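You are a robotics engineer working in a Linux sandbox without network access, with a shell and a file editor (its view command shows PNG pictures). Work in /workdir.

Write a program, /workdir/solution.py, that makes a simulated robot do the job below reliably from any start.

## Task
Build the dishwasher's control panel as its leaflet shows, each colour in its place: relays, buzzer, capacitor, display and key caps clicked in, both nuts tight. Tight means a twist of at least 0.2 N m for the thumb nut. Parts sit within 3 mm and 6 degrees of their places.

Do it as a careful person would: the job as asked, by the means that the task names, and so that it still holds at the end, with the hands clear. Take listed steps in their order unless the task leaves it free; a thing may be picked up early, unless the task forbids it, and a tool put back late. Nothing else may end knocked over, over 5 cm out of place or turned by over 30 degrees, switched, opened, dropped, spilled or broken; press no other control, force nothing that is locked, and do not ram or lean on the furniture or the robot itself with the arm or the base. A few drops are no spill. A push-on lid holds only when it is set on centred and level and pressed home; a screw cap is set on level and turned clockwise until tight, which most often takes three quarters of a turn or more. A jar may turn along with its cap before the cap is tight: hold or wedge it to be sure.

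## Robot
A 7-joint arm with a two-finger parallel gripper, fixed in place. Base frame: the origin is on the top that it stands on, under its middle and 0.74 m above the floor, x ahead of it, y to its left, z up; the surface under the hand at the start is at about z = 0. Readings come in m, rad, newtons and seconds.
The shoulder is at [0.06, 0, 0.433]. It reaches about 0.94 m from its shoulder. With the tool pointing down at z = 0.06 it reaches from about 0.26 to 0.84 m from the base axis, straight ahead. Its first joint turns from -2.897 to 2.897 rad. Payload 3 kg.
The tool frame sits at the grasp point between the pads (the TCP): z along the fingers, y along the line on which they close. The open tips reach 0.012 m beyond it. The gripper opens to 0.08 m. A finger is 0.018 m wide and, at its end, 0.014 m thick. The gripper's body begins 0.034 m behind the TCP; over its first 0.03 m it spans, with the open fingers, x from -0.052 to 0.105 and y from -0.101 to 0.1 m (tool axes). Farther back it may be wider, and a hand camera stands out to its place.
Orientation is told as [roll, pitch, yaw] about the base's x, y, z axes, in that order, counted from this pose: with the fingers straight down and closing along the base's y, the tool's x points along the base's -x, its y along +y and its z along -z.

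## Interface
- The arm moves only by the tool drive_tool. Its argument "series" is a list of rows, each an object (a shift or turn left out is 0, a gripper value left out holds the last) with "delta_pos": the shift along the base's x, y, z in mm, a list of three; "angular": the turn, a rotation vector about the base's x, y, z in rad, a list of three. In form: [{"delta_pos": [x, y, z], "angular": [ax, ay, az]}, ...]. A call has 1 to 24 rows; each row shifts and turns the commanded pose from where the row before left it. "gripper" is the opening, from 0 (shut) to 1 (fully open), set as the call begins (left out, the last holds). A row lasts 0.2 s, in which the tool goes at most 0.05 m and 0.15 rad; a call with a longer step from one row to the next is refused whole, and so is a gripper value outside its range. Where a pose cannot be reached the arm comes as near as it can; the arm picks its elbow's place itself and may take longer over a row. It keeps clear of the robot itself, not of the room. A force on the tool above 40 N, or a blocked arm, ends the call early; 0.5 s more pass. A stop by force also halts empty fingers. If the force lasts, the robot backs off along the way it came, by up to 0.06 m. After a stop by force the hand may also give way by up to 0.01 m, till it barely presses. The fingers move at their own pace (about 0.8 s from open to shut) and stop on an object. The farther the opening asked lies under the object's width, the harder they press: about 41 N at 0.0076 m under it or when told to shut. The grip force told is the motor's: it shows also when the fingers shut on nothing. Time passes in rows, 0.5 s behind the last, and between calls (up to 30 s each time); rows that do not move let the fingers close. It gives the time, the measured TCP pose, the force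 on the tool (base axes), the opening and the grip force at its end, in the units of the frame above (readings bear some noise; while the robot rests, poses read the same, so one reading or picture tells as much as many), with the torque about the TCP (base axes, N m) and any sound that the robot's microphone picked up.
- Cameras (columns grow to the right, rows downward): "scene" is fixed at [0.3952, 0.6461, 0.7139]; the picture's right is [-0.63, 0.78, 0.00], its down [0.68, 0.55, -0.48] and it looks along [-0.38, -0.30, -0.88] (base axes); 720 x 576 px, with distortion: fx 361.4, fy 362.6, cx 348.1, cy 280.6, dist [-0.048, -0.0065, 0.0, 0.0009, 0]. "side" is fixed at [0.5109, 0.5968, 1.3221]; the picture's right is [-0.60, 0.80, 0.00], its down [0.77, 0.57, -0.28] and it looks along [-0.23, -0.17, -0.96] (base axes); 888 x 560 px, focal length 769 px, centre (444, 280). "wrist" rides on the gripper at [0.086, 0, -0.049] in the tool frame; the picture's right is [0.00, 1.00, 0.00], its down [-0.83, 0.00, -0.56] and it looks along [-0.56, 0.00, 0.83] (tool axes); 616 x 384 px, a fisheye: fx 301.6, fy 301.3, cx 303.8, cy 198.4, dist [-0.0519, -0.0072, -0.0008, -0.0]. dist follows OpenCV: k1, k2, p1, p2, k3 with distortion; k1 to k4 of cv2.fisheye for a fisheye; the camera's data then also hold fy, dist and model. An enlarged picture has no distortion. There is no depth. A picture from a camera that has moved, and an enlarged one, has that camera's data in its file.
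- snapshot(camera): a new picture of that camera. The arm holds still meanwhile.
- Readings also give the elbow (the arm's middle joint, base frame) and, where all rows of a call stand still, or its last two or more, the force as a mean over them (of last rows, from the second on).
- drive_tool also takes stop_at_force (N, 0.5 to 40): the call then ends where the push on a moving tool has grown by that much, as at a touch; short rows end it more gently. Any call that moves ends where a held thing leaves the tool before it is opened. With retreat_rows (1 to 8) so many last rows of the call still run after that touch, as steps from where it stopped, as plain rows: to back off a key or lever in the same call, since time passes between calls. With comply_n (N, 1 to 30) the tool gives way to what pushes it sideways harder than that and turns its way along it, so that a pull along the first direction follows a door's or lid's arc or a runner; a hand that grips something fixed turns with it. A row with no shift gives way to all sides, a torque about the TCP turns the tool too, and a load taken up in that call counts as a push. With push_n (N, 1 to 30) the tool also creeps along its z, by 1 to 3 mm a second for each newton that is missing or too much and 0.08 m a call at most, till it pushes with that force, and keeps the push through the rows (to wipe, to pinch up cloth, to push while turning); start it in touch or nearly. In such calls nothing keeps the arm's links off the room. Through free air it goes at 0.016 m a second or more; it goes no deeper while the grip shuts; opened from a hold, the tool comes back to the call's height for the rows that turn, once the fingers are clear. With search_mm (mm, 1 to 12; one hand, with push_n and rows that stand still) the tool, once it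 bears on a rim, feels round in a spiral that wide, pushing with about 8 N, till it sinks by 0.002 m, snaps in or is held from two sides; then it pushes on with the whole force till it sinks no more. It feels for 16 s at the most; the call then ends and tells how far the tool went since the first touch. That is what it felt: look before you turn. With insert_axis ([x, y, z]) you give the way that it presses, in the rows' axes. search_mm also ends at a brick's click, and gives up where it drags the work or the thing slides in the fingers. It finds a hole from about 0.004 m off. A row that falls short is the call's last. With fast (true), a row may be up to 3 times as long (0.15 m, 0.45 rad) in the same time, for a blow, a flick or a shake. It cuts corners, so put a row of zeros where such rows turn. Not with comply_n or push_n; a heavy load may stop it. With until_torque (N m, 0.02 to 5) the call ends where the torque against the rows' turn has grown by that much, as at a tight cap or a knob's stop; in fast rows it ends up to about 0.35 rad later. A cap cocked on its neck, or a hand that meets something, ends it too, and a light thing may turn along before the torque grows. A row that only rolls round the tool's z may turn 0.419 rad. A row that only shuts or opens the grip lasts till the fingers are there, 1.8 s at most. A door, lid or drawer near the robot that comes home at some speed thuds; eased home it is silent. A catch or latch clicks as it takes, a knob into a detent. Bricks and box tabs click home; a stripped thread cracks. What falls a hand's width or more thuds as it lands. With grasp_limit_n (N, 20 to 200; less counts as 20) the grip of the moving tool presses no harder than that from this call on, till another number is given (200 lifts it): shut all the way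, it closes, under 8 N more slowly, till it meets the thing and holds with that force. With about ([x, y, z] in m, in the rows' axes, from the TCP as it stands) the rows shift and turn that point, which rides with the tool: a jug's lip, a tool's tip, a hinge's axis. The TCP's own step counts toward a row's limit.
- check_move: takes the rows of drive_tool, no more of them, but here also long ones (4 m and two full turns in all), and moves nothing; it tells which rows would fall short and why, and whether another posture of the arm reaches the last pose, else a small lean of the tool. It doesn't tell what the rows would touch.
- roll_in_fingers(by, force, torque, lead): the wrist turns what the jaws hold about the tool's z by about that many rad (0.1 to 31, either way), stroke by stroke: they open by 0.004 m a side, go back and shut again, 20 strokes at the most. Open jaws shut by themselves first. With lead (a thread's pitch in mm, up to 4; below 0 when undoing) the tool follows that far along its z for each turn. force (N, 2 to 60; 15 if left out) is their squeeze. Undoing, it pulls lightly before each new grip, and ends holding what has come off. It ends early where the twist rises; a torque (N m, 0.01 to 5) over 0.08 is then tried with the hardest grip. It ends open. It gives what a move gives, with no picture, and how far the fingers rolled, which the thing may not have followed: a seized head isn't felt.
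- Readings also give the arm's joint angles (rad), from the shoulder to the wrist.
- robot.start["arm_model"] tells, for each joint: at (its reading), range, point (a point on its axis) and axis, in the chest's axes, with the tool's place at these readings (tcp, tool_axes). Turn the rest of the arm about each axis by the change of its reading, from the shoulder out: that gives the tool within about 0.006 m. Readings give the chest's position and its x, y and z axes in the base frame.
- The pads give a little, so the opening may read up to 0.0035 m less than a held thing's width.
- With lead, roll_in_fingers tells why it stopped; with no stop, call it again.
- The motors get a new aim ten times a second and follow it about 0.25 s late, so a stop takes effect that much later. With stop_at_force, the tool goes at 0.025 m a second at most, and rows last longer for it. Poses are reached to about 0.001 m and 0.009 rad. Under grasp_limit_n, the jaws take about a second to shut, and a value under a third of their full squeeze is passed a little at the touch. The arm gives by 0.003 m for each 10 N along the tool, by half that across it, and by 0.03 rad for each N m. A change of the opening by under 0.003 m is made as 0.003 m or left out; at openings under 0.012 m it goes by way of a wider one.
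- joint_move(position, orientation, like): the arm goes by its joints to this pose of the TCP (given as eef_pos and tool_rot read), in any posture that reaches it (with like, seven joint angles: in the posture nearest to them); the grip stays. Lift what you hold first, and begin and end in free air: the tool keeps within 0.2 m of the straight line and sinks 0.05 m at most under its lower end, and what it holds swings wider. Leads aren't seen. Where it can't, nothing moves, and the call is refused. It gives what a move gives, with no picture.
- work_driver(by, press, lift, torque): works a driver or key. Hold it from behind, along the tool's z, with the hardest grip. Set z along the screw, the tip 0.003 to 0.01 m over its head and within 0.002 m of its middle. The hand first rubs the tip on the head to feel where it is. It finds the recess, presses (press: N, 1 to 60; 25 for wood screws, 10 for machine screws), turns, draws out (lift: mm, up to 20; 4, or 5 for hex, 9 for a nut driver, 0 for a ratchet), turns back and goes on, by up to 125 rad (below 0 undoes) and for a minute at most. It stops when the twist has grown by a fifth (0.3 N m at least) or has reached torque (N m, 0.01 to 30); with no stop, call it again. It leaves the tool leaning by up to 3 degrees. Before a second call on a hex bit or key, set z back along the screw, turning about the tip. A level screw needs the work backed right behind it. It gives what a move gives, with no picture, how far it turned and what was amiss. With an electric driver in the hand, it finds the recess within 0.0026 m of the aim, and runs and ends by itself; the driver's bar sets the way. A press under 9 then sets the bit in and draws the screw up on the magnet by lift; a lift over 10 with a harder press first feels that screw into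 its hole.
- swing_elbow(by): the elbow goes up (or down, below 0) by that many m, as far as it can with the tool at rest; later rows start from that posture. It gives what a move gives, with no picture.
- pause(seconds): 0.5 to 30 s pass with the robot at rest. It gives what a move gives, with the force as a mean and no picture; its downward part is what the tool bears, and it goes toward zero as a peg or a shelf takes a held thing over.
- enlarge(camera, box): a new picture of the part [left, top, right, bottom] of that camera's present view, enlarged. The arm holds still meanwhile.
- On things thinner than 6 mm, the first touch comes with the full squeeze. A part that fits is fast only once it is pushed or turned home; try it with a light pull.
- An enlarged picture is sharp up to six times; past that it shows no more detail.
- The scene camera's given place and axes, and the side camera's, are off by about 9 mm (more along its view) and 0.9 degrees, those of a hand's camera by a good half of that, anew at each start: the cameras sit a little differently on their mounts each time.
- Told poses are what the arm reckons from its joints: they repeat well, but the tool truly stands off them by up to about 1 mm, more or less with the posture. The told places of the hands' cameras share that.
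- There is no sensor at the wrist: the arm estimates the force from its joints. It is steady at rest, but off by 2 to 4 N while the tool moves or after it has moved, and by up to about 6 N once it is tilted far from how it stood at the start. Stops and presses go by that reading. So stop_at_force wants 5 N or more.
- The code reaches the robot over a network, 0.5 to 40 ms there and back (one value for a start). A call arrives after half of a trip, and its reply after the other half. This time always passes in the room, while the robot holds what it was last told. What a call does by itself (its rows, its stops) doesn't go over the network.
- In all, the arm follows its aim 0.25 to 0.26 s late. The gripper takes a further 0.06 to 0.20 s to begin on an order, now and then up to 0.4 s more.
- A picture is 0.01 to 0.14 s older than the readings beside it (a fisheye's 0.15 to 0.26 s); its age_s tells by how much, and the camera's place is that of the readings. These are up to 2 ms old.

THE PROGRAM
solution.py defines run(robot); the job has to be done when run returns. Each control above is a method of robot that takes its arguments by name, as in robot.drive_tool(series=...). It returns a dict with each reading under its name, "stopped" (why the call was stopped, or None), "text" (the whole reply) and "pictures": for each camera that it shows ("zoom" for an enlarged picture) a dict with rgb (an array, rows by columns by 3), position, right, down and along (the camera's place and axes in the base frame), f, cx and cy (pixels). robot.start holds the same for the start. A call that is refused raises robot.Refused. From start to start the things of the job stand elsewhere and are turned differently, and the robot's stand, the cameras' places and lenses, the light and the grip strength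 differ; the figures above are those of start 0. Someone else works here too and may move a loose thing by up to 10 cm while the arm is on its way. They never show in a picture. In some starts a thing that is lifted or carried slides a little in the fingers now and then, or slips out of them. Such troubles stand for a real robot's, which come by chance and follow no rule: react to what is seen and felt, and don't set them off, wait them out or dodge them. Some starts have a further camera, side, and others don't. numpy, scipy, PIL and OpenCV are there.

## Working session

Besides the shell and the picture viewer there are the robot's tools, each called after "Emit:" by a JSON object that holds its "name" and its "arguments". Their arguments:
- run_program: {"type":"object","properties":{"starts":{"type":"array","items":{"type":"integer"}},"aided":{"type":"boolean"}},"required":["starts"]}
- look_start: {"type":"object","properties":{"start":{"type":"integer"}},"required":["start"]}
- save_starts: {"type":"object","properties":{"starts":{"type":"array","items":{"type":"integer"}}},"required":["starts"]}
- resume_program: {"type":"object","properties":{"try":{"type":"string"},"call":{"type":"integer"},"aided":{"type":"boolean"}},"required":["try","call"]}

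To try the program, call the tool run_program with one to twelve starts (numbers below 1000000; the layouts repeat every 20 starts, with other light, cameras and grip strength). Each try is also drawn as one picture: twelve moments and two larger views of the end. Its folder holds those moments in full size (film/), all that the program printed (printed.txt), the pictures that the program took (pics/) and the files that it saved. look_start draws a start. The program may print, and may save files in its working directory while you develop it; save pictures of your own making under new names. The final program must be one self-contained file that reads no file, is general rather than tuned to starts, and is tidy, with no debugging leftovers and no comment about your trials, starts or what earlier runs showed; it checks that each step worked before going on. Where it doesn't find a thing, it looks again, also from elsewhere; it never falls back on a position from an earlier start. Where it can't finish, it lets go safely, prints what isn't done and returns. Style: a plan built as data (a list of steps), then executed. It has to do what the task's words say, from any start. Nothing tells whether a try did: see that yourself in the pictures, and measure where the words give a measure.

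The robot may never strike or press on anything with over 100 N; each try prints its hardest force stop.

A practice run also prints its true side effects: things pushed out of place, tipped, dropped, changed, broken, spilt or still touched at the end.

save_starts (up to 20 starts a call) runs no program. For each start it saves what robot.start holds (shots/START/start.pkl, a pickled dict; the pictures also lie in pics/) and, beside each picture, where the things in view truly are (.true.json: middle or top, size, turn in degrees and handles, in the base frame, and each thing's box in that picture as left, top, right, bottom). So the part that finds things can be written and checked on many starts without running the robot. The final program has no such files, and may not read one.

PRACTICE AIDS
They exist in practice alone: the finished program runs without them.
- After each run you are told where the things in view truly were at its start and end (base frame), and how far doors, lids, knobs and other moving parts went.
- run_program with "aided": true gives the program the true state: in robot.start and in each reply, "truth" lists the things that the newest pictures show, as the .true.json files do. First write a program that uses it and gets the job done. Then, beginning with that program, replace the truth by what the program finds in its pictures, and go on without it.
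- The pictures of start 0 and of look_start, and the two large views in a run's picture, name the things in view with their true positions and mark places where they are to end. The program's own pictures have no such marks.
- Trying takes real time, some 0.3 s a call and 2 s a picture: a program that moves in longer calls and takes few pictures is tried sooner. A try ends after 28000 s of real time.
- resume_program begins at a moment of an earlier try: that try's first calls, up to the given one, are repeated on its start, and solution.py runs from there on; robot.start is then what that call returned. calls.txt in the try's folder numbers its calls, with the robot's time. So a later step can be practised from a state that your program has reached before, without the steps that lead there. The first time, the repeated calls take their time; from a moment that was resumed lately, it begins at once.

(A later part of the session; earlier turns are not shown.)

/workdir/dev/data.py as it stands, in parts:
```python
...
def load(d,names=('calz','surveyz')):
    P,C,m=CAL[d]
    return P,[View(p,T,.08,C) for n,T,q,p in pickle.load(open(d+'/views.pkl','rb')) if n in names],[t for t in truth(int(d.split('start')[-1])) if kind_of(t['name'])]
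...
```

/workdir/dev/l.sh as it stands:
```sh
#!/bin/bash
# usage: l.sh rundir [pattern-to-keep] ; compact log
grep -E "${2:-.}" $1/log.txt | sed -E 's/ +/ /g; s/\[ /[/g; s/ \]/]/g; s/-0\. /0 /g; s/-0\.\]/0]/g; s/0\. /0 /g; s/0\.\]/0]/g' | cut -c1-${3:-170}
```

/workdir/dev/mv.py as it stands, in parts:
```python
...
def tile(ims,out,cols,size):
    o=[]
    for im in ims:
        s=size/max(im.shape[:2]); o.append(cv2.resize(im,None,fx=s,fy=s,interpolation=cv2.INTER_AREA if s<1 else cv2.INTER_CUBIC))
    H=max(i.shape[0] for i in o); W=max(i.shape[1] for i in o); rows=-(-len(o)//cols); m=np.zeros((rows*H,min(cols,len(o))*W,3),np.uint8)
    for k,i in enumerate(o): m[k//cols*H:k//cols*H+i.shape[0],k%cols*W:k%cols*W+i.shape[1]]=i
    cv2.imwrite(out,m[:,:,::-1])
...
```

```bash
cd /workdir && cat src/k_work.py src/z_main.py
```

```text
# ---------------------------------------------------------------- handling parts

TOUCH = 8.0
SNAP_FORCE = 30.0
NUT_OPENING = 0.034
NUT_TORQUE = 0.3
MOST_TURNING = 50.0


class Fitter(Worker):
    """Takes parts, turns them upright and mounts them."""

    def refit(self, part):
        """Trues the poses of a lying part and its neighbours by a close picture; tells whether it lies as was thought."""
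        if part.in_seat:
            return True
        old, view = part.pose, self.picture()
        seen = self.find_small([view], 0.11, np.r_[old[:2, 3], 0])
        if not part.kind.small:
            pose, match = fit(part.kind.shape, [self.screens(view, part)], old, [0.004, 0.004, 0.0003, 0, 0, 0.02], 0.008)
            part.score = match
            if match > 0.45:
                part.pose, seen = pose, [part]
        note('refit', part.name, part.score if part in seen else 0, between(old, part.pose), view=view, shapes=[(part.kind.shape, part.pose)])
        if part not in seen:
            part.lose()
            return False
        way, spin = between(old, part.pose)
        return norm(way) < 0.008 and norm(spin) < 0.2

    def reach(self, stance):
        self.travel(stance.q)
        if not self.arm.can_slide(stance.tool):
            self.planner.barred.append(stance.tool)
            raise Trouble('the arm cannot go down there')

    def take(self, part, move):
        """Grips the part as planned and lifts it; tells False if the part was not as expected."""
        self.arm.jaws(move.width + JAW_PLAY + 0.003)
        self.reach(move.pick)
        if not self.refit(part):
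            return False
        tool = part.pose @ move.grasp
        hover = shift(*(move.pick.hover - move.pick.tool)[:3, 3]) @ tool
        obstacles = self.scene.obstacles(*[part] * part.kind.small) + TABLE
        for play in (0.012, 0.008, JAW_PLAY):
            gap = hand(move.width + play).clearance(blend(hover, tool, np.linspace(0, 1, 6)), obstacles).min()
            if gap > LEAST_GAP:
                break
        if gap < 0:
            return False
        self.arm.jaws(move.width + play)
        self.slide(hover)
        self.way_out = hover
        if not self.slide(tool, 0.003, stop_at_force=TOUCH) and norm(between(self.arm.pose, tool)[0]) > 0.002:
            self.planner.barred.append(tool)
            part.lose()
            raise Trouble(f'the hand met something on its way to the {part.name}')
        self.arm.jaws(0)
        note('grip', part.name, self.arm.gap, move.width, between(tool, self.arm.pose))
        if self.arm.gap < move.width - 0.0025 and not move.square:
            twist = wrap(heading(tool, Y) - heading(levelled(part.pose)), np.pi / 2)
            part.pose = shift(*part.pose[:3, 3]) @ turn(Z, twist) @ shift(*-part.pose[:3, 3]) @ part.pose
        if abs(self.arm.gap + 0.001 - np.ptp(carry(inverse(tool) @ part.pose, part.kind.held_points)[:, Y])) > 0.0028:
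            part.lose()
            raise Trouble(f'the grip on the {part.name} is not as planned')
        self.held, self.width, self.lie, part.in_seat = part, self.arm.gap, part.pose, False
        self.grasp = inverse(part.pose) @ self.arm.pose @ shift(y=-(inverse(tool) @ self.arm.pose)[Y, 3])
        self.slide(hover, 0.005)
        self.way_out = None
        return True

    def see_grasp(self, view):
        """Trues the pose of the held part in the fingers, taking it to have slid only if the picture clearly says so."""
        part, best = self.held, (0.45, self.held.pose)
        self.screens(view, part)
        swing = 0.15 if part.kind.small else 0.06
        for doubt, along, down, spin in ((0, 0.1, 0.3, 0.001), (0.1, 1.5, 3, 0.001), (0.2, 4, 5, swing)):
            play = [along * MM, 0.5 * MM, down * MM, 0.003, spin, 0.003]
            pose, match = fit(part.kind.shape, [view], part.pose, play, 0.002 + 1.5 * down * MM, self.arm.pose)
            note('  grasp', doubt, match, between(inverse(self.grasp), inverse(self.arm.pose) @ pose))
            if match - doubt > best[0]:
                best = (match - doubt, pose)
        note('in hand', part.name, best[0], between(inverse(self.grasp), inverse(self.arm.pose) @ best[1]), view=view, shapes=[(part.kind.shape, best[1])])
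        part.pose, self.grasp = best[1], inverse(best[1]) @ self.arm.pose

    def let_go(self, pose):
        """Opens the fingers a little and leaves the held part at this pose."""
        part, self.held = self.held, None
        part.pose = pose
        self.arm.jaws(self.arm.gap + JAW_PLAY + 0.001)
        self.back_off()

    def back_off(self):
        if self.way_out is not None:
            way_out, self.way_out = self.way_out, None
            self.slide(way_out, 0.006)

    def set_down(self, place):
        """Carries the held part to a stance on the table and leaves it there."""
        part = self.held
        self.reach(place)
        view = self.picture()
        self.see_grasp(view)
        self.find_small([view], 0.11, place.tool[:3, 3] * [1, 1, 0])
        landed = part.kind.grounded(place.tool @ inverse(self.grasp))
        if self.body().clearance(place.tool[None], self.scene.obstacles(part))[0] < 0:
            raise Trouble(f'the spot for the {part.name} is taken')
        self.way_out = place.hover
        self.slide(shift(z=-0.001) @ landed @ self.grasp, 0.002, stop_at_force=TOUCH)
        note('set down', part.name, self.arm.stopped[:20], between(landed, part.pose), round(np.arccos(abs(part.pose[Z, :3]).max()) / DEG))
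        if part.pose[Z, 3] > landed[Z, 3] + 0.006:
            self.planner.barred.append(place.tool)
            raise Trouble(f'the {part.name} met something on its way down')
        pose = settled(part.kind, part.pose)
        if pose[Z, Z] < -0.9 and part.kind.small and not (part.top_known or part.kind.mark):
            pose = pose @ turn(X, np.pi)
        self.let_go(pose)

    def shift_part(self, part, move):
        if self.take(part, move):
            self.set_down(move.place)

    def rake(self, part, stance, opening, stroke):
        self.arm.jaws(opening)
        self.reach(stance)
        old = part.pose
        if not self.refit(part):
            return
        tool = part.pose @ inverse(old) @ stance.tool
        self.way_out = stance.hover
        if not self.slide(tool, 0.003, stop_at_force=TOUCH):
            self.planner.barred.append(tool)
            raise Trouble(f'the fingers found no room behind the {part.name}')
        self.slide(shift(*stroke) @ tool, 0.004, stop_at_force=15)
        part.pose = shift(*(self.arm.pose - tool)[:3, 3]) @ part.pose
        self.way_out = shift(*(stance.hover - stance.tool)[:3, 3] - 0.003 * stroke / norm(stroke)) @ self.arm.pose
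        self.back_off()
        part.lose()

    def make_way(self, part, plan):
        """Does one thing toward a grip that suits the part's seat."""
        planner = self.planner
        lying = part.pose[Z, Z] < 0.9
        move = lying and planner.to_stand(part) or part.kind.small and planner.aside(part)
        if move:
            return self.shift_part(part, move)
        near = sorted((other for other in self.scene.loose() if other is not part and other.pose is not None),
                      key=lambda other: part.boxes().distance(other.pose[:3, 3]).min())[:4]
        for count in range(1, len(near) + 1):
            if plan(near[:count]) or part.kind.small and planner.aside(part, near[:count]):
                move = planner.aside(near[count - 1])
                if move:
                    return self.shift_part(near[count - 1], move)
        old, chosen = part.pose, None
        for rake in planner.rakes(part):
            chosen, part.pose = rake, shift(*0.8 * rake[2]) @ old
            works = plan(near) or planner.aside(part, near)
            part.pose = old
            if works:
                break
        if chosen is None:
            raise Trouble(f'there is no way to take the {part.name}')
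        swept = shift(*np.outer(np.linspace(0, 1, 6), chosen[2]).T)
        for other in near:
            move = part.boxes().clearance(swept, other.boxes()).min() < 0.002 and planner.aside(other)
            if move:
                return self.shift_part(other, move)
        return self.rake(part, *chosen)

    def bring(self, part, lifts, rises):
        """Takes the part and holds it over its seat; gives the transfer."""
        plan = lambda without=(): self.planner.to_seat(part, lifts, rises, without)
        for _ in range(8):
            if part.pose is None:
                self.locate(part)
            move = plan()
            if move is None:
                self.make_way(part, plan)
            elif self.take(part, move):
                self.reach(move.place)
                return move
        raise Trouble(f'the {part.name} could not be brought to its seat')

    def line_up(self, part, move):
        """Looks at the held part; gives its pose at its seat."""
        self.see_grasp(self.picture())
        seat = self.scene.panel @ part.seat
        return seat @ turn(Z, heading(inverse(seat) @ move.goal))

    def hover_at(self, pose):
        """Brings the held part to this pose, which is then the way out."""
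        self.slide(pose @ self.grasp)
        self.way_out = self.arm.aim

    def feel_in(self, force, search):
        """Pushes the held part down and feels round for its seat."""
        self.arm.call('drive_tool', series=still(3), push_n=force, search_mm=search, insert_axis=[0, 0, -1])
        self.arm.aim = self.arm.pose
        note('feel', self.arm.stopped[18:60], self.arm.force)
        self.check_grip()

    def lower(self, seat, lift, entry):
        """Lowers the held part till it is by the lift short of its seat, or at least past the entry's height."""
        part, goal = self.held, shift(z=lift - 0.001) @ seat
        for search in (3, 5, None):
            self.slide(goal @ self.grasp, 0.002, stop_at_force=TOUCH)
            note('lower', part.name, lift, self.arm.stopped[:20], between(seat, part.pose), self.arm.force)
            if part.pose[Z, 3] - seat[Z, 3] < entry:
                return
            if search:
                self.feel_in(10, search)
                goal = shift(z=(goal - part.pose)[Z, 3]) @ part.pose
        raise Trouble(f'the {part.name} does not go into its place')

    def inspect(self, part, play):
        """The pose at which a picture shows a part near its seat, or None."""
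        view = self.screens(self.picture(), part)
        pose, match = fit(part.kind.shape, [view], part.pose, play, 0.005, self.scene.panel)
        note('seated', part.name, match, between(self.scene.panel @ part.seat, pose), view=view, shapes=[(part.kind.shape, pose)])
        return pose if match > 0.45 else None

    def lower_onto_studs(self, part):
        entry = STUD_TOP * MM - part.seat[Z, 3] - (0.024 if part.kind is FASCIA else 0)
        rise = STUD_TOP * MM - part.seat[Z, 3] + 0.01
        move = self.bring(part, (0, 0.003), (rise,))
        seat = self.line_up(part, move)
        lift, side_step = (move.goal - seat)[Z, 3], self.planner.side_step(part)
        self.hover_at(shift(z=lift + rise) @ side_step @ seat)
        for step in (side_step, np.eye(4)):
            if not self.slide(shift(z=entry + 0.0025) @ step @ seat @ self.grasp, 0.002, stop_at_force=TOUCH):
                raise Trouble(f'the {part.name} met something over the studs')
        note('low', between(seat, part.pose))
        self.lower(seat, lift, lift + 0.004)
        self.let_go(seat)
        pose = self.inspect(part, [0.001, 0.001, 0.003, 0.01, 0.01, 0.005])
        if pose is None or abs(carry(pose, part.kind.points) - carry(seat, part.kind.points)).max() > 0.0035:
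            raise Trouble(f'the {part.name} does not lie flat in its place')

    def click_in(self, part):
        is_cap = part.kind is KEY_CAP
        move = self.bring(part, (0.008, 0.004, 0) if is_cap else (0,), (0.028, 0.022))
        seat = self.line_up(part, move)
        lift = (move.goal - self.scene.panel @ part.seat)[Z, 3]
        self.hover_at(shift(z=lift + (move.place.hover - move.place.tool)[Z, 3]) @ seat)
        self.arm.snapped = False
        self.lower(seat, lift, 0.013 if is_cap else 0.0035)
        if not is_cap and not self.arm.snapped:
            self.feel_in(SNAP_FORCE, 3)
            note('down', between(seat, part.pose))
        self.let_go(seat)
        part.in_seat = True
        if not self.arm.snapped:
            self.press(part)
        note('clicked', part.name, self.arm.snapped, truth_of(self, part))
        if not self.arm.snapped:
            if not part.kind.mark:
                part.pose, part.top_known = seat @ turn(X, np.pi), True
            raise Trouble(f'the {part.name} does not click in this way round')

    def press(self, part):
        """Presses a part home with the shut fingers' tips."""
        top = carry(part.pose, part.kind.points)[:, Z].max()
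        yaws, tilts = (v.ravel() for v in np.meshgrid(np.arange(12) * np.pi / 6, TILTS[:7]))
        edges = shift(9 * MM * np.sign(tilts), 0, -TIP)
        tools = shift(*part.pose[:2, 3], top) @ turn(Z, heading(self.scene.panel) + yaws) @ turn(Y, tilts) @ DOWN @ edges
        self.planner.postures = {}
        stance = self.planner.best_stance(tools, 3 * abs(tilts) + abs(np.sin(yaws)), hand(0), self.scene.obstacles(part),
                                          lambda tool: np.outer((0.03, 0.022), UP))
        if stance is None:
            raise Trouble(f'the {part.name} cannot be pressed')
        self.arm.jaws(0)
        self.reach(stance)
        self.way_out = stance.hover
        self.slide(shift(z=0.006) @ stance.tool, 0.003, stop_at_force=TOUCH)
        self.slide(shift(z=-0.012) @ stance.tool, 0.0007, stop_at_force=SNAP_FORCE)
        note('press', self.arm.stopped[:60], between(stance.tool, self.arm.pose), self.arm.force)
        self.back_off()

    def twist(self, start, angle, torque, spin_step=0.135):
        """One clockwise stroke on the nut between the fingers; tells whether the twist rose by the torque."""
        self.arm.jaws(0)
        if not 0.022 < self.arm.gap < 0.029:
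            raise Trouble('the nut is not between the fingers')
        self.arm.slide(shift(z=-0.0015) @ start @ turn(Z, angle), spin_step=spin_step, until_torque=torque)
        rose = 'torque grew' in self.arm.stopped
        note('twist', rose, between(start, self.arm.pose), self.arm.gap, self.arm.force)
        self.arm.jaws(NUT_OPENING)
        self.arm.slide(start)
        return rose

    def screw_on(self, part):
        if not part.in_seat:
            move = self.bring(part, (0.006,), (0.028, 0.02))
            seat = self.line_up(part, move)
            self.hover_at(shift(z=0.024) @ seat)
            self.lower(seat, 0.003, 0.0105)
            self.let_go(seat)
            part.in_seat = True
        stance, angle = self.planner.turning(part, part.pose[:3, 3] + 0.0115 * UP)
        self.arm.jaws(NUT_OPENING)
        self.reach(stance)
        self.way_out = stance.hover
        self.slide(stance.tool, 0.002, stop_at_force=TOUCH)
        rises = []
        while sum(rises[-4:]) < 3 and rises.count(False) * angle < MOST_TURNING:
            rises.append(self.twist(stance.tool, angle, NUT_TORQUE))
        self.twist(stance.tool, min(angle, 1.4), 2 * NUT_TORQUE, 0.06)
        self.back_off()
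        pose = self.inspect(part, [0.0003, 0.0003, 0.004, 0, 0, 0])
        note('nut', ''.join(str(int(r)) for r in rises), truth_of(self, part))
        if pose is None:
            part.lose()
        if pose is None or pose[Z, 3] - part.pose[Z, 3] > 0.002:
            raise Trouble(f'the {part.name} is not screwed down')

    def recover(self):
        """Gets the hand free, and puts down what it holds."""
        if self.way_out is not None and not self.held:
            self.arm.jaws(self.arm.gap + JAW_PLAY)
        self.back_off()
        if self.held:
            place = self.planner.unloading(self.held, self.grasp, self.width, self.lie)
            if place is None:
                raise Trouble(f'there is no spot for the {self.held.name}')
            self.set_down(place)

    def withdraw(self):
        """Takes the hand well up and away from the work."""
        if self.scene.panel is not None:
            self.look_at(self.scene.panel[:3, 3], 0.3)


# ---------------------------------------------------------------- the job

def seat(x, y, z):
    return shift(x * MM, y * MM, z * MM)


PLAN = [
    (Fitter.lower_onto_studs, 'circuit board', BOARD, 'green', seat(0, 0, 18)),
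    *((Fitter.click_in, f'{colour} relay', RELAY, colour, seat(*place, 31))
      for colour, place in zip(('black', 'blue', 'orange'), RELAYS)),
    (Fitter.click_in, 'buzzer', BUZZER, 'black', seat(46, 21, 28.5)),
    (Fitter.click_in, 'capacitor', CAPACITOR, 'red', seat(83, 21, 31)),
    (Fitter.click_in, 'display', DISPLAY, 'black', seat(-72, -22, 32.5)),
    (Fitter.lower_onto_studs, 'fascia', FASCIA, 'white', seat(0, 0, 24)),
    *((Fitter.screw_on, f'{side} nut', NUT, 'yellow', seat(*place, 57.5)) for side, place in zip(('left', 'right'), STUDS)),
    *((Fitter.click_in, f'{colour} key cap', KEY_CAP, colour, seat(*place, 47.3))
      for colour, place in zip(('red', 'white', 'yellow', 'purple', 'green'), KEYS)),
]
ATTEMPTS = 8


def attempt(fitter, action, *arguments):
    """Tries an action till it works; tells whether it did."""
    for _ in range(ATTEMPTS):
        try:
            fitter.recover()
            action(fitter, *arguments)
            return True
        except Trouble as trouble:
            note('TROUBLE', str(trouble), '%.0fs' % (time.time() - NOTE['t0']))
    return False


def run(robot):
    parts = [Part(*step[1:]) for step in PLAN]
    fitter = Fitter(robot, parts)
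    start_notes(fitter)
    if attempt(fitter, Fitter.survey):
        after_survey(fitter)
        for (action, *_), part in zip(PLAN, parts):
            part.mounted = attempt(fitter, action, part)
            if not part.mounted:
                break
    attempt(fitter, Fitter.withdraw)
    missing = [part.name for part in parts if not part.mounted]
    print('Not mounted: ' + ', '.join(missing) if missing else 'The control panel is built.')
```

```bash
cd /workdir && ls runs | tail -30; ls shots; ls shots/3 shots/3/pics; cat dev/data.py; cat dev/t8.py; cat dev/t6.py | head -60
```

```text
003_start2
004_start12
005_start0
006_start0
007_start0
008_start9
009_start0
010_start0
011_start0
012_start0
013_start1
013_start17
014_start10
014_start14
014_start15
014_start19
014_start5
014_start7
015_start19
016_start6
017_start6
018_start6
019_start6
020_start6
021_start6
022_start0
022_start1
022_start19
022_start5
0
1
10
11
12
13
14
15
16
17
18
19
2
3
4
5
6
7
8
9
shots/3:
pics
start.pkl

shots/3/pics:
000_scene.json
000_scene.png
000_scene.true.json
000_side.json
000_side.png
000_side.true.json
000_wrist.json
000_wrist.png
000_wrist.true.json
import pickle,glob,time,sys
sys.path.insert(0,'/workdir/dev'); from mv import tile; from truth import truth
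np.set_printoptions(precision=2,suppress=True,linewidth=170)
CAL=pickle.load(open('/workdir/dev/cal.pkl','rb'))
def kind_of(n):
    for k,s in (('relay',RELAY),('display',DISPLAY),('key cap',KEY_CAP),('buzzer',BUZZER),('capacitor',CAPACITOR),('nut',NUT),('board',BOARD),('fascia',FASCIA)):
        if k in n: return s
def colour_of(n):
    return {'display':'black','round':'black','brown':'red','thumb':'yellow','circuit':'green','panel':'white'}.get(n.split()[0],n.split()[0])
def true_pose(t):
    s=kind_of(t['name']); P=shift(*t['centre'][:2])@turn(Z,t['yaw']*DEG)
    return s.grounded(P@turn(X,np.pi/2*bool(t['tilt'])))
def load(d,names=('calz','surveyz')):
    P,C,m=CAL[d]
    return P,[View(p,T,.08,C) for n,T,q,p in pickle.load(open(d+'/views.pkl','rb')) if n in names],[t for t in truth(int(d.split('start')[-1])) if kind_of(t['name'])]
def draw(im,v,shape,pose,c=(255,0,255)):
    if isinstance(shape,Solid): cv2.polylines(im,[np.rint(cv2.convexHull(v.project(carry(pose,shape.hull)).astype(np.float32))*16).astype(np.int32)],True,c,1,cv2.LINE_AA,4)
    else:
        for p in v.project(carry(pose,shape.edges[:,:3])): cv2.circle(im,np.rint(p.clip(-999,9999)).astype(int).tolist(),1,c,-1)
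def note_view(f):
    d=pickle.load(open(f,'rb')); v=View(d['picture'],d['tool'],d['gap'],d['correction']); v.screens=Boxes(*d['screens']); return d,v
def kind_named(n): return kind_of(n) 
exec(open('/workdir/solution.py').read()+open('/workdir/dev/data.py').read())
import types
HH={0:(.242,.4,-90),2:(.242,.25,-90),4:(.242,.35,-90),5:(.242,.2,-90),6:(.242,.35,-90),9:(.242,.3,-90),10:(.242,-.3,-90),7:(.242,-.2,-90),12:(.242,-.2,-90),15:(.242,.09,-90),16:(.242,.4,-90),19:(.142,.35,-90),17:(.101,-.242,-135),14:(.243,-.1,-135)}
for k in (1,3,8,11,13,18): HH[k]=(.171,-.171,-135)
def S(x,y,z): return shift(x*MM,y*MM,z*MM)
ORDER=[('circuit board',S(0,0,18)),('black relay',S(-94,21,33.5)),('blue relay',S(-64,21,33.5)),('orange relay',S(-34,21,33.5)),('round buzzer',S(46,21,31)),('brown capacitor',S(83,21,33.5)),('display module',S(-72,-22,35)),('panel fascia',S(0,0,24)),('thumb nut',S(-118,-4,58.5)),('thumb nut',S(118,18,58.5))]+[(c+' key cap',S(-22+30*k,-22,46.5)) for k,c in enumerate('red white yellow purple green'.split())]
def tilt(T): return round(np.degrees(np.arctan2(T[Z,X],-T[Z,Z])))
for i in map(int,sys.argv[1:]):
    T=truth(i); parts=[]
    for n,s in ORDER:
        t=[t for t in T if t['name']==n]; p=Part(n,kind_of(n),colour_of(n),s); parts.append(p)
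        if t:
            T.remove(t[0]); p.pose=true_pose(t[0])
            if 'capac' in n: p.pose=p.kind.grounded(shift(*p.pose[:3,3])@turn(Z,np.pi/2)@shift(*-p.pose[:3,3])@p.pose)
    sc=Scene(parts); h=HH[i]; sc.panel=shift(*h[:2])@turn(Z,h[2]*DEG); sc.leaflet=sc.panel@LEAFLET_PLACE
    arm=types.SimpleNamespace(q=np.array([np.arctan2(h[1],h[0]-.06),0,0,2.3,0,.8,.0])); pl=Planner(sc,arm); out=[]; t0=time.time()
    for p in parts:
        lifts=(0,.004,.008,.012) if p.kind is KEY_CAP else (0,) if p.kind.small else (0,.003)
        rises=(.035,.022) if p.kind.small else (.055,)
        log=''; t1=time.time()
        for _ in range(4):
            if p.pose is None: log='?'; break
            m=pl.to_seat(p,lifts,rises)
            if m: log+=f'({tilt(m.pick.tool)},w{m.width*1000:.0f},h{(m.goal[Z,3]-p.seat[Z,3])*1000:.0f},{m.pick.cost:.1f},{m.place.cost:.1f})'; arm.q=m.place.q; break
            m=None if p.pose[Z,Z]>.9 else pl.to_stand(p)
            if m: log+=f'U{tilt(m.pick.tool)}'; g=levelled(m.goal); p.pose=p.kind.grounded(shift(*g[:3,3])@turn(Z,heading(m.goal))); continue
            m=pl.aside(p) if p.kind.small else None
            if m and 'A' not in log: log+='A'; p.pose=m.goal; continue
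            old=p.pose
            for st,op,stroke in pl.rakes(p):
                p.pose=shift(*stroke)@old
                if pl.to_seat(p,lifts,rises,[o for o in sc.loose() if o.kind.small]): log+=f'R{tilt(st.tool)}/{norm(stroke)*1000:.0f}'; break
            else: log+='FAIL'; break
        p.pose=sc.panel@p.seat; p.mounted=True; out.append(p.name[:3]+log+(f'[{time.time()-t1:.0f}s]' if time.time()-t1>6 else ''))
    print(i,' '.join(out),'%.0fs'%(time.time()-t0),flush=True)
exec(open('/workdir/solution.py').read()+open('/workdir/dev/data.py').read())
import types
def note(*a,**k): pass
for d in CAL:
    P,V,T=load(d,('surveyz',)); t0=time.time()
    w=Worker.__new__(Worker); w.held=None; w.scene=sc=Scene([Part(*s[1:]) for s in PLAN]); sc.panel=P
    for v in V: v.screens=hand(.08)[:9].at(v.tool)+STAND
    sc.leaflet,m=fit(LEAFLET,V,P@LEAFLET_PLACE,[.02,.02,0,0,0,.01],.04,P)
    sc.table_shade=np.median([TopView(v,v.focus(),.2,.004).table for v in V],0)
    for p in sc.parts:
        if not p.kind.small: w.find_large(p,load(d,('surveyz','calz','scan'))[1])
    w.find_small(V,.33); o=[]
    for p in sc.parts:
        m=[t for t in T if kind_of(t['name']) is p.kind and colour_of(t['name'])==p.colour]
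        if p.pose is None: o.append('MISS '+p.name); continue
        if not m: continue
        tp=min((true_pose(t) for t in m),key=lambda tp:norm(tp[:2,3]-p.pose[:2,3])); e=norm(tp[:2,3]-p.pose[:2,3])
        if e>.005 or abs(tp[2,:3])@abs(p.pose[2,:3])<.9 or (p.kind.spins==1 and abs(wrap(heading(tp)-heading(p.pose)))>.1): o.append('WRONG %s %.0f'%(p.name,e*1000))
    print(d[-8:],'%.1fs'%(time.time()-t0),np.sort([p.score for p in sc.parts if hasattr(p,'score')])[[0,1,2,6,-1]],o)
```

```bash
cd /workdir && for s in 0 1 19 5; do echo == $s; ls runs/022_start$s | grep -v '^n[0-9]' | tr '\n' ' '; dev/l.sh runs/022_start$s 'TROUBLE|PRINT|REFUSED|followed|STOP|HEARD' 200 | head -50; done
```

```text
== 0
calls.txt film film.png log.txt pics printed.txt solution.py c578 TROUBLE the white key cap could not be brought to its seat 936s
c649 TROUBLE the white key cap does not click in this way round 1063s
c658 REFUSED ed: it found no way there; nothing moved [0.85, 0.318, 0.258, 2.613, -0.365, 0.236, -3.259] [1.722, 0.83, 0.133, 2.014, -0.756, 1.296, -0.156]
c659 followed [0.31, -0.0, -0.3, 0.03, 0.21, -0.13, -0.14] [0.5 -0.1 0.1]mm [0 -0.1 0.2]deg
c791 STOP joint_move the held thing left the tool; the commanded pose is now the measured one [-0.1 -0.7 -0.4]
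c791 TROUBLE the purple key cap slipped out of the fingers 1266s
c823 TROUBLE the purple key cap does not click in this way round 1299s
c859 STOP joint_move the held thing left the tool; the commanded pose is now the measured one [1.5 -1.8 -1.2]
c859 TROUBLE the purple key cap slipped out of the fingers 1337s
c873 REFUSED ed: it found no way there; nothing moved [1.534, 0.614, 0.009, 2.356, 0.326, 0.503, -2.967] [1.709, 0.705, 0.135, 2.111, -0.756, 1.29, -0.189]
c874 followed [0.32, -0.0, -0.31, 0.02, 0.18, -0.12, -0.13] [0.3 0.2 0.3]mm [0.1 0.2 0.2]deg
c980 PRINT The control panel is built. 1472s
== 1
calls.txt film film.png log.txt pics printed.txt solution.py c83 STOP drive_tool stopped in row 8: the held thing left the tool; the commanded pose is now the me [-1.8 -0.1 -0.4]
c83 TROUBLE the blue relay slipped out of the fingers 127s
c122 TROUBLE the blue relay does not click in this way round 199s
c239 STOP drive_tool stopped in row 8: the held thing left the tool; the commanded pose is now the me [-1.9 0.2 -1.1]
c239 TROUBLE the capacitor slipped out of the fingers 332s
c329 TROUBLE there is no free way 437s
c498 STOP drive_tool stopped in row 7: the held thing left the tool; the commanded pose is now the me [-0.8 -0.6 -0.8]
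c498 TROUBLE the right nut slipped out of the fingers 718s
c652 TROUBLE the red key cap does not click in this way round 1052s
c794 REFUSED ed: it found no way there; nothing moved [-0.316, 0.543, 0.002, 2.587, -0.541, 0.363, -3.156] [0.21, 0.618, 0.013, 2.311, -0.962, 1.114, -0.203]
c795 followed [0.75, 0.15, -0.67, 0.06, 0.49, -0.3, -0.33] [0.6 -0.2 1.1]mm [0.2 0 0.3]deg
c833 TROUBLE the yellow key cap does not click in this way round 1317s
c1015 PRINT The control panel is built. 1533s
== 19
calls.txt film film.png log.txt pics printed.txt solution.py c197 REFUSED ed: it found no way there; nothing moved [1.431, 0.6, -0.042, 2.323, -1.429, 0.042, -1.292] [1.304, 0.472, -0.238, 2.498, -2.608, -0.212, -0.481]
c198 followed [0.13, -0.02, -0.23, 0.13, 0.59, -0.01, -0.67] [-0.6 0.1 0.2]mm [0.1 -0.1 -0.1]deg
c245 STOP joint_move the held thing left the tool; the commanded pose is now the measured one [0.6 -0.6 -0.5]
c245 TROUBLE the fascia slipped out of the fingers 364s
c610 REFUSED ed: it found no way there; nothing moved [0.108, 0.529, 0.054, 2.836, -1.237, 0.225, -2.445] [0.048, 0.482, 0.001, 2.725, -2.28, 1.037, 0.058]
c611 followed [0.25, 0.01, -0.21, -0.01, 0.02, -0.08, 0.07] [0.5 -0.1 0.5]mm [0.1 -0.3 0.1]deg
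c648 TROUBLE the red key cap does not click in this way round 1085s
c738 REFUSED ed: it found no way there; nothing moved [0.469, 0.745, 0.058, 2.454, -1.765, -0.297, -0.148] [1.153, 0.413, -0.018, 2.483, -0.692, 0.258, -1.357]
c739 followed [0.64, 0.41, -0.68, -0.54, -1.85, -0.83, 2.09] [-0.4 0.6 0.6]mm [0 -0.2 0.1]deg
c739 REFUSED ed: it found no way there; nothing moved [1.789, 0.826, -0.696, 1.939, -2.538, -0.571, 0.731] [1.836, 0.082, -0.093, 2.513, 0.381, 0.813, -2.565]
c740 followed [0.28, 0.67, -0.57, -0.8, -3.23, -1.39, 3.58] [133.8 151.8 -22.2]mm [29.8 -27.6 -26.8]deg
c740 REFUSED ed: it found no way there; nothing moved [2.114, 0.747, -0.667, 1.709, -2.852, -0.572, 1.016] [1.989, 0.689, -0.425, 1.962, -1.675, -0.249, -0.282]
c741 followed [0.18, 0.81, -0.69, -0.93, -1.13, -0.32, 2.17] [224. 107.6 5.2]mm [17.7 -24. -41.3]deg
c741 REFUSED ed: it found no way there; nothing moved [2.168, 1.499, -1.117, 1.03, -2.805, -0.571, 1.887] [1.864, 0.632, -0.182, 2.215, -0.499, 0.073, -1.581]
c742 followed [0.3, 0.87, -0.93, -1.18, -2.31, -0.64, 3.47] [191.3 138.5 51.9]mm [33.9 -19. -37.8]deg
c742 REFUSED ed: it found no way there; nothing moved [2.168, 1.499, -1.117, 1.03, -2.805, -0.571, 1.887] [1.739, 0.574, 0.06, 2.467, 0.678, 0.396, -2.879]
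c743 followed [0.42, 0.92, -1.18, -1.44, -3.48, -0.97, 4.76] [204.4 328.9 108.7]mm [58.2 -43.7 -51.3]deg
c747 TROUBLE the white key cap met something on its way down 1245s
c808 TROUBLE the white key cap does not click in this way round 1319s
c930 REFUSED ed: it found no way there; nothing moved [1.613, 0.585, -0.105, 2.288, -1.412, -0.01, -0.688] [1.605, 0.457, -0.336, 2.421, -2.661, -0.32, -0.729]
c931 followed [0.16, 0.02, -0.21, 0.04, 0.28, -0.03, -0.3] [-0.7 0.4 0.4]mm [-0.1 0 -0.1]deg
c958 REFUSED ed: it found no way there; nothing moved [0.438, 0.524, 0.003, 2.639, -1.934, 0.356, -3.084] [0.546, 0.477, -0.248, 2.82, -2.668, 1.061, 0.198]
c959 followed [-0.66, -0.01, 0.5, 0.03, -0.08, 0.12, -0.25] [-0.9 0.5 1.]mm [-0.2 0 0.3]deg
c1027 REFUSED ed: it found no way there; nothing moved [-0.353, 0.59, 0.342, 2.548, 1.126, 0.173, -2.815] [-0.313, 0.465, 0.032, 2.764, 2.312, 1.041, -0.088]
c1029 followed [-0.52, 0.07, 0.42, -0.03, -0.04, -0.19, -0.16] [-0.3 -0.5 0.7]mm [-0.1 0.1 0.1]deg
c1049 STOP joint_move the held thing left the tool; the commanded pose is now the measured one [0 0.3 -0.4]
c1049 TROUBLE the green key cap slipped out of the fingers 1613s
c1063 REFUSED ed: it found no way there; nothing moved [0.133, 0.564, -0.047, 2.505, 2.567, 0.297, -2.951] [-0.274, 0.46, 0.03, 2.794, 2.464, 1.072, -0.096]
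c1064 followed [-0.94, 0.24, 0.69, -0.07, -0.06, -0.34, -0.41] [0.4 -0.2 0.4]mm [0.1 -0.2 0.2]deg
c1085 REFUSED ed: it found no way there; nothing moved [0.66, 0.382, 0.171, 2.686, 1.599, -0.106, -1.04] [1.191, 0.355, 0.301, 2.632, 2.591, -0.198, 0.445]
c1086 followed [0.05, 0.0, -0.11, -0.03, 0.2, -0.0, -0.25] [0.2 -0.4 0.1]mm [-0.1 0 0.1]deg
c1103 TROUBLE the green key cap does not click in this way round 1691s
c1176 PRINT The control panel is built. 1776s
== 5
calls.txt film film.png log.txt pics printed.txt solution.py c137 TROUBLE there is no way to take the capacitor 208s
c137 TROUBLE there is no way to take the capacitor 212s
c137 TROUBLE there is no way to take the capacitor 217s
c137 TROUBLE there is no way to take the capacitor 222s
c137 TROUBLE there is no way to take the capacitor 227s
c137 TROUBLE there is no way to take the capacitor 232s
c137 TROUBLE there is no way to take the capacitor 237s
c137 TROUBLE there is no way to take the capacitor 242s
c141 PRINT Not mounted: capacitor, display, fascia, left nut, right nut, red key cap, white key cap, yellow key cap, purple key cap, green key cap 256s
```

```bash
cd /workdir && python3 -c "
import json
t=json.load(open('shots/3/pics/000_side.true.json'))
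print(type(t), len(t))
for x in (t if isinstance(t,list) else t['things'] if 'things' in t else t.values()): print(str(x)[:260])
" | head -40; cat dev/truth.py dev/mv.py dev/ed.py dev/n.sh dev/crop.py; ls pics
```

```text
<class 'dict'> 2
{'name': 'circuit board', 'centre': [0.276, 0.069, 0.012], 'size': [0.256, 0.088, 0.024], 'yaw': 156.0, 'tilt': 0, 'foot_top_z': [0.0, 0.024], 'box': [428, 303, 468, 311]}
{'name': 'panel fascia', 'centre': [-0.125, -0.333, 0.021], 'size': [0.27, 0.1, 0.041], 'yaw': -158.0, 'tilt': 0, 'foot_top_z': [0.0, 0.041], 'box': [404, 321, 462, 345]}
{'name': 'black relay', 'centre': [0.538, -0.115, 0.011], 'size': [0.02, 0.028, 0.021], 'yaw': -130.0, 'tilt': 0, 'foot_top_z': [0.0, 0.021], 'box': [509, 301, 516, 307]}
{'name': 'blue relay', 'centre': [0.474, 0.068, 0.011], 'size': [0.02, 0.028, 0.021], 'yaw': -71.0, 'tilt': 0, 'foot_top_z': [0.0, 0.021], 'box': [469, 298, 476, 304]}
{'name': 'orange relay', 'centre': [0.531, -0.045, 0.011], 'size': [0.02, 0.028, 0.021], 'yaw': -5.0, 'tilt': 0, 'foot_top_z': [0.0, 0.021], 'box': [496, 300, 504, 305]}
{'name': 'display module', 'centre': [0.301, -0.243, 0.012], 'size': [0.05, 0.022, 0.024], 'yaw': -91.0, 'tilt': 0, 'foot_top_z': [0.0, 0.024], 'box': [491, 310, 503, 318]}
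{'name': 'round buzzer', 'centre': [0.554, 0.017, 0.008], 'size': [0.022, 0.022, 0.016], 'yaw': -166.0, 'tilt': 0, 'foot_top_z': [0.0, 0.016]}
{'name': 'brown capacitor', 'centre': [0.417, -0.021, 0.007], 'size': [0.014, 0.014, 0.021], 'yaw': -125.0, 'tilt': 90, 'foot_top_z': [0.0, 0.014]}
{'name': 'red key cap', 'centre': [0.321, -0.172, 0.008], 'size': [0.02, 0.016, 0.028], 'yaw': 44.0, 'tilt': 90, 'foot_top_z': [0.0, 0.016], 'box': [484, 310, 491, 315]}
{'name': 'white key cap', 'centre': [0.16, -0.38, 0.008], 'size': [0.02, 0.016, 0.028], 'yaw': 76.0, 'tilt': 90, 'foot_top_z': [0.0, 0.016], 'box': [494, 322, 502, 328]}
{'name': 'yellow key cap', 'centre': [0.091, -0.454, 0.008], 'size': [0.02, 0.016, 0.028], 'yaw': 144.0, 'tilt': 90, 'foot_top_z': [0.0, 0.016], 'box': [497, 327, 503, 333]}
{'name': 'purple key cap', 'centre': [0.092, -0.365, 0.008], 'size': [0.02, 0.016, 0.028], 'yaw': 179.0, 'tilt': 90, 'foot_top_z': [0.0, 0.016], 'box': [478, 324, 487, 330]}
{'name': 'green key cap', 'centre': [0.053, -0.544, 0.008], 'size': [0.02, 0.016, 0.028], 'yaw': -15.0, 'tilt': 90, 'foot_top_z': [0.0, 0.016], 'box': [507, 332, 516, 338]}
{'name': 'thumb nut', 'centre': [0.247, -0.281, 0.008], 'size': [0.027, 0.027, 0.015], 'yaw': -71.0, 'tilt': 0, 'foot_top_z': [0.0, 0.015]}
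{'name': 'panel leaflet', 'centre': [0.404, -0.404, 0.133], 'size': [0.42, 0.193, 0.265], 'yaw': -135.0, 'tilt': 0, 'foot_top_z': [0.0, 0.265], 'box': [517, 248, 570, 330]}
import json
def truth(i):
    t={}
    for c in ['scene','side','wrist']:
        for th in json.load(open(f'/workdir/shots/{i}/pics/000_{c}.true.json'))['things']:
            t[(th['name'],tuple(th['centre']))]=th
    return list(t.values())
import sys,pickle,cv2,numpy as np
def tile(ims,out,cols,size):
    o=[]
    for im in ims:
        s=size/max(im.shape[:2]); o.append(cv2.resize(im,None,fx=s,fy=s,interpolation=cv2.INTER_AREA if s<1 else cv2.INTER_CUBIC))
    H=max(i.shape[0] for i in o); W=max(i.shape[1] for i in o); rows=-(-len(o)//cols); m=np.zeros((rows*H,min(cols,len(o))*W,3),np.uint8)
    for k,i in enumerate(o): m[k//cols*H:k//cols*H+i.shape[0],k%cols*W:k%cols*W+i.shape[1]]=i
    cv2.imwrite(out,m[:,:,::-1])
if __name__=='__main__':
    ims=[]
    for d in sys.argv[4:]:
        ims+=[v[3]['rgb'] for v in pickle.load(open(d+'/views.pkl','rb')) if v[0] in sys.argv[1].split(',')]
    tile(ims,'/workdir/pics/m1.png',int(sys.argv[2]),int(sys.argv[3]))
def sub(f,a,b,n=1):
    f='/workdir/'+f; s=open(f).read(); assert a in s,(f,a); open(f,'w').write(s.replace(a,b))
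def cut(f,a,b,new):
    f='/workdir/'+f; s=open(f).read(); i=s.index(a); j=s.index(b,i+1) if b else len(s); open(f,'w').write(s[:i]+new+s[j:])
#!/bin/bash
# usage: n.sh rundir cols size n1 n2 ...
d=$1; c=$2; s=$3; shift 3; f=""; for n in "$@"; do f="$f $d/$(printf n%03d.jpg $n)"; done
python3 - $c $s $f <<'P'
import sys,cv2; sys.path.insert(0,'/workdir/dev'); from mv import tile
tile([cv2.imread(f)[:,:,::-1] for f in sys.argv[3:]],'/workdir/pics/m1.png',int(sys.argv[1]),int(sys.argv[2]))
P
exec(open('/workdir/solution.py').read()+open('/workdir/dev/data.py').read())
d0=sys.argv[1]; ims=[]
for n in sys.argv[3:]:
    d,v=note_view(f'{d0}/n{int(n):03d}.pkl'); P=d['poses'][0]
    c=v.project(P[None,:3,3])[0]; r=int(.022*v.scale(P[:3,3]))
    im=cv2.getRectSubPix(v.picture['rgb'],(2*r,2*r),c.tolist()); im=cv2.resize(im,(400,400),interpolation=cv2.INTER_CUBIC)
    im=np.uint8(255*(im/255.)**.7); cv2.putText(im,n,(4,16),0,.6,(0,255,255),1); ims.append(im)
tile(ims,'/workdir/pics/m1.png',int(sys.argv[2]),400)
m1.png
m2.png
```

```bash
cd /workdir && python3 -c "
import json,cv2,sys,numpy as np
sys.path.insert(0,'dev'); from mv import tile
t=json.load(open('shots/3/pics/000_side.true.json')); print(t.keys(), str({k:v for k,v in t.items() if k!='things'})[:600])
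ims=[]
for i in range(20):
    best=None
    for c in ['scene','side','wrist']:
        try: T=json.load(open(f'shots/{i}/pics/000_{c}.true.json'))['things']
        except: continue
        for th in T:
            if 'leaflet' in th['name'] and 'box' in th:
                b=th['box']; a=(b[2]-b[0])*(b[3]-b[1])
                if best is None or a>best[0]: best=(a,c,b)
    if best:
        im=cv2.imread(f'shots/{i}/pics/000_{best[1]}.png')[:,:,::-1]; b=best[2]
        im=im[max(b[1],0):b[3],max(b[0],0):b[2]].copy(); print(i,best[1],im.shape,end='; ')
        if best[0]>15000: cv2.putText(im,str(i),(4,16),0,.6,(0,255,255),1); ims.append(im)
tile(ims,'pics/m1.png',4,400)
"
```

```text
dict_keys(['time_s', 'things']) {'time_s': 0.0}
2 scene (335, 300, 3); 3 wrist (353, 357, 3); 4 wrist (201, 345, 3); 7 wrist (264, 356, 3); 8 wrist (373, 218, 3); 9 wrist (201, 333, 3); 10 wrist (224, 389, 3); 11 wrist (263, 310, 3); 12 wrist (233, 347, 3); 13 wrist (369, 355, 3); 15 wrist (249, 316, 3); 17 wrist (366, 362, 3); 18 wrist (309, 291, 3); 19 wrist (227, 410, 3); 
```

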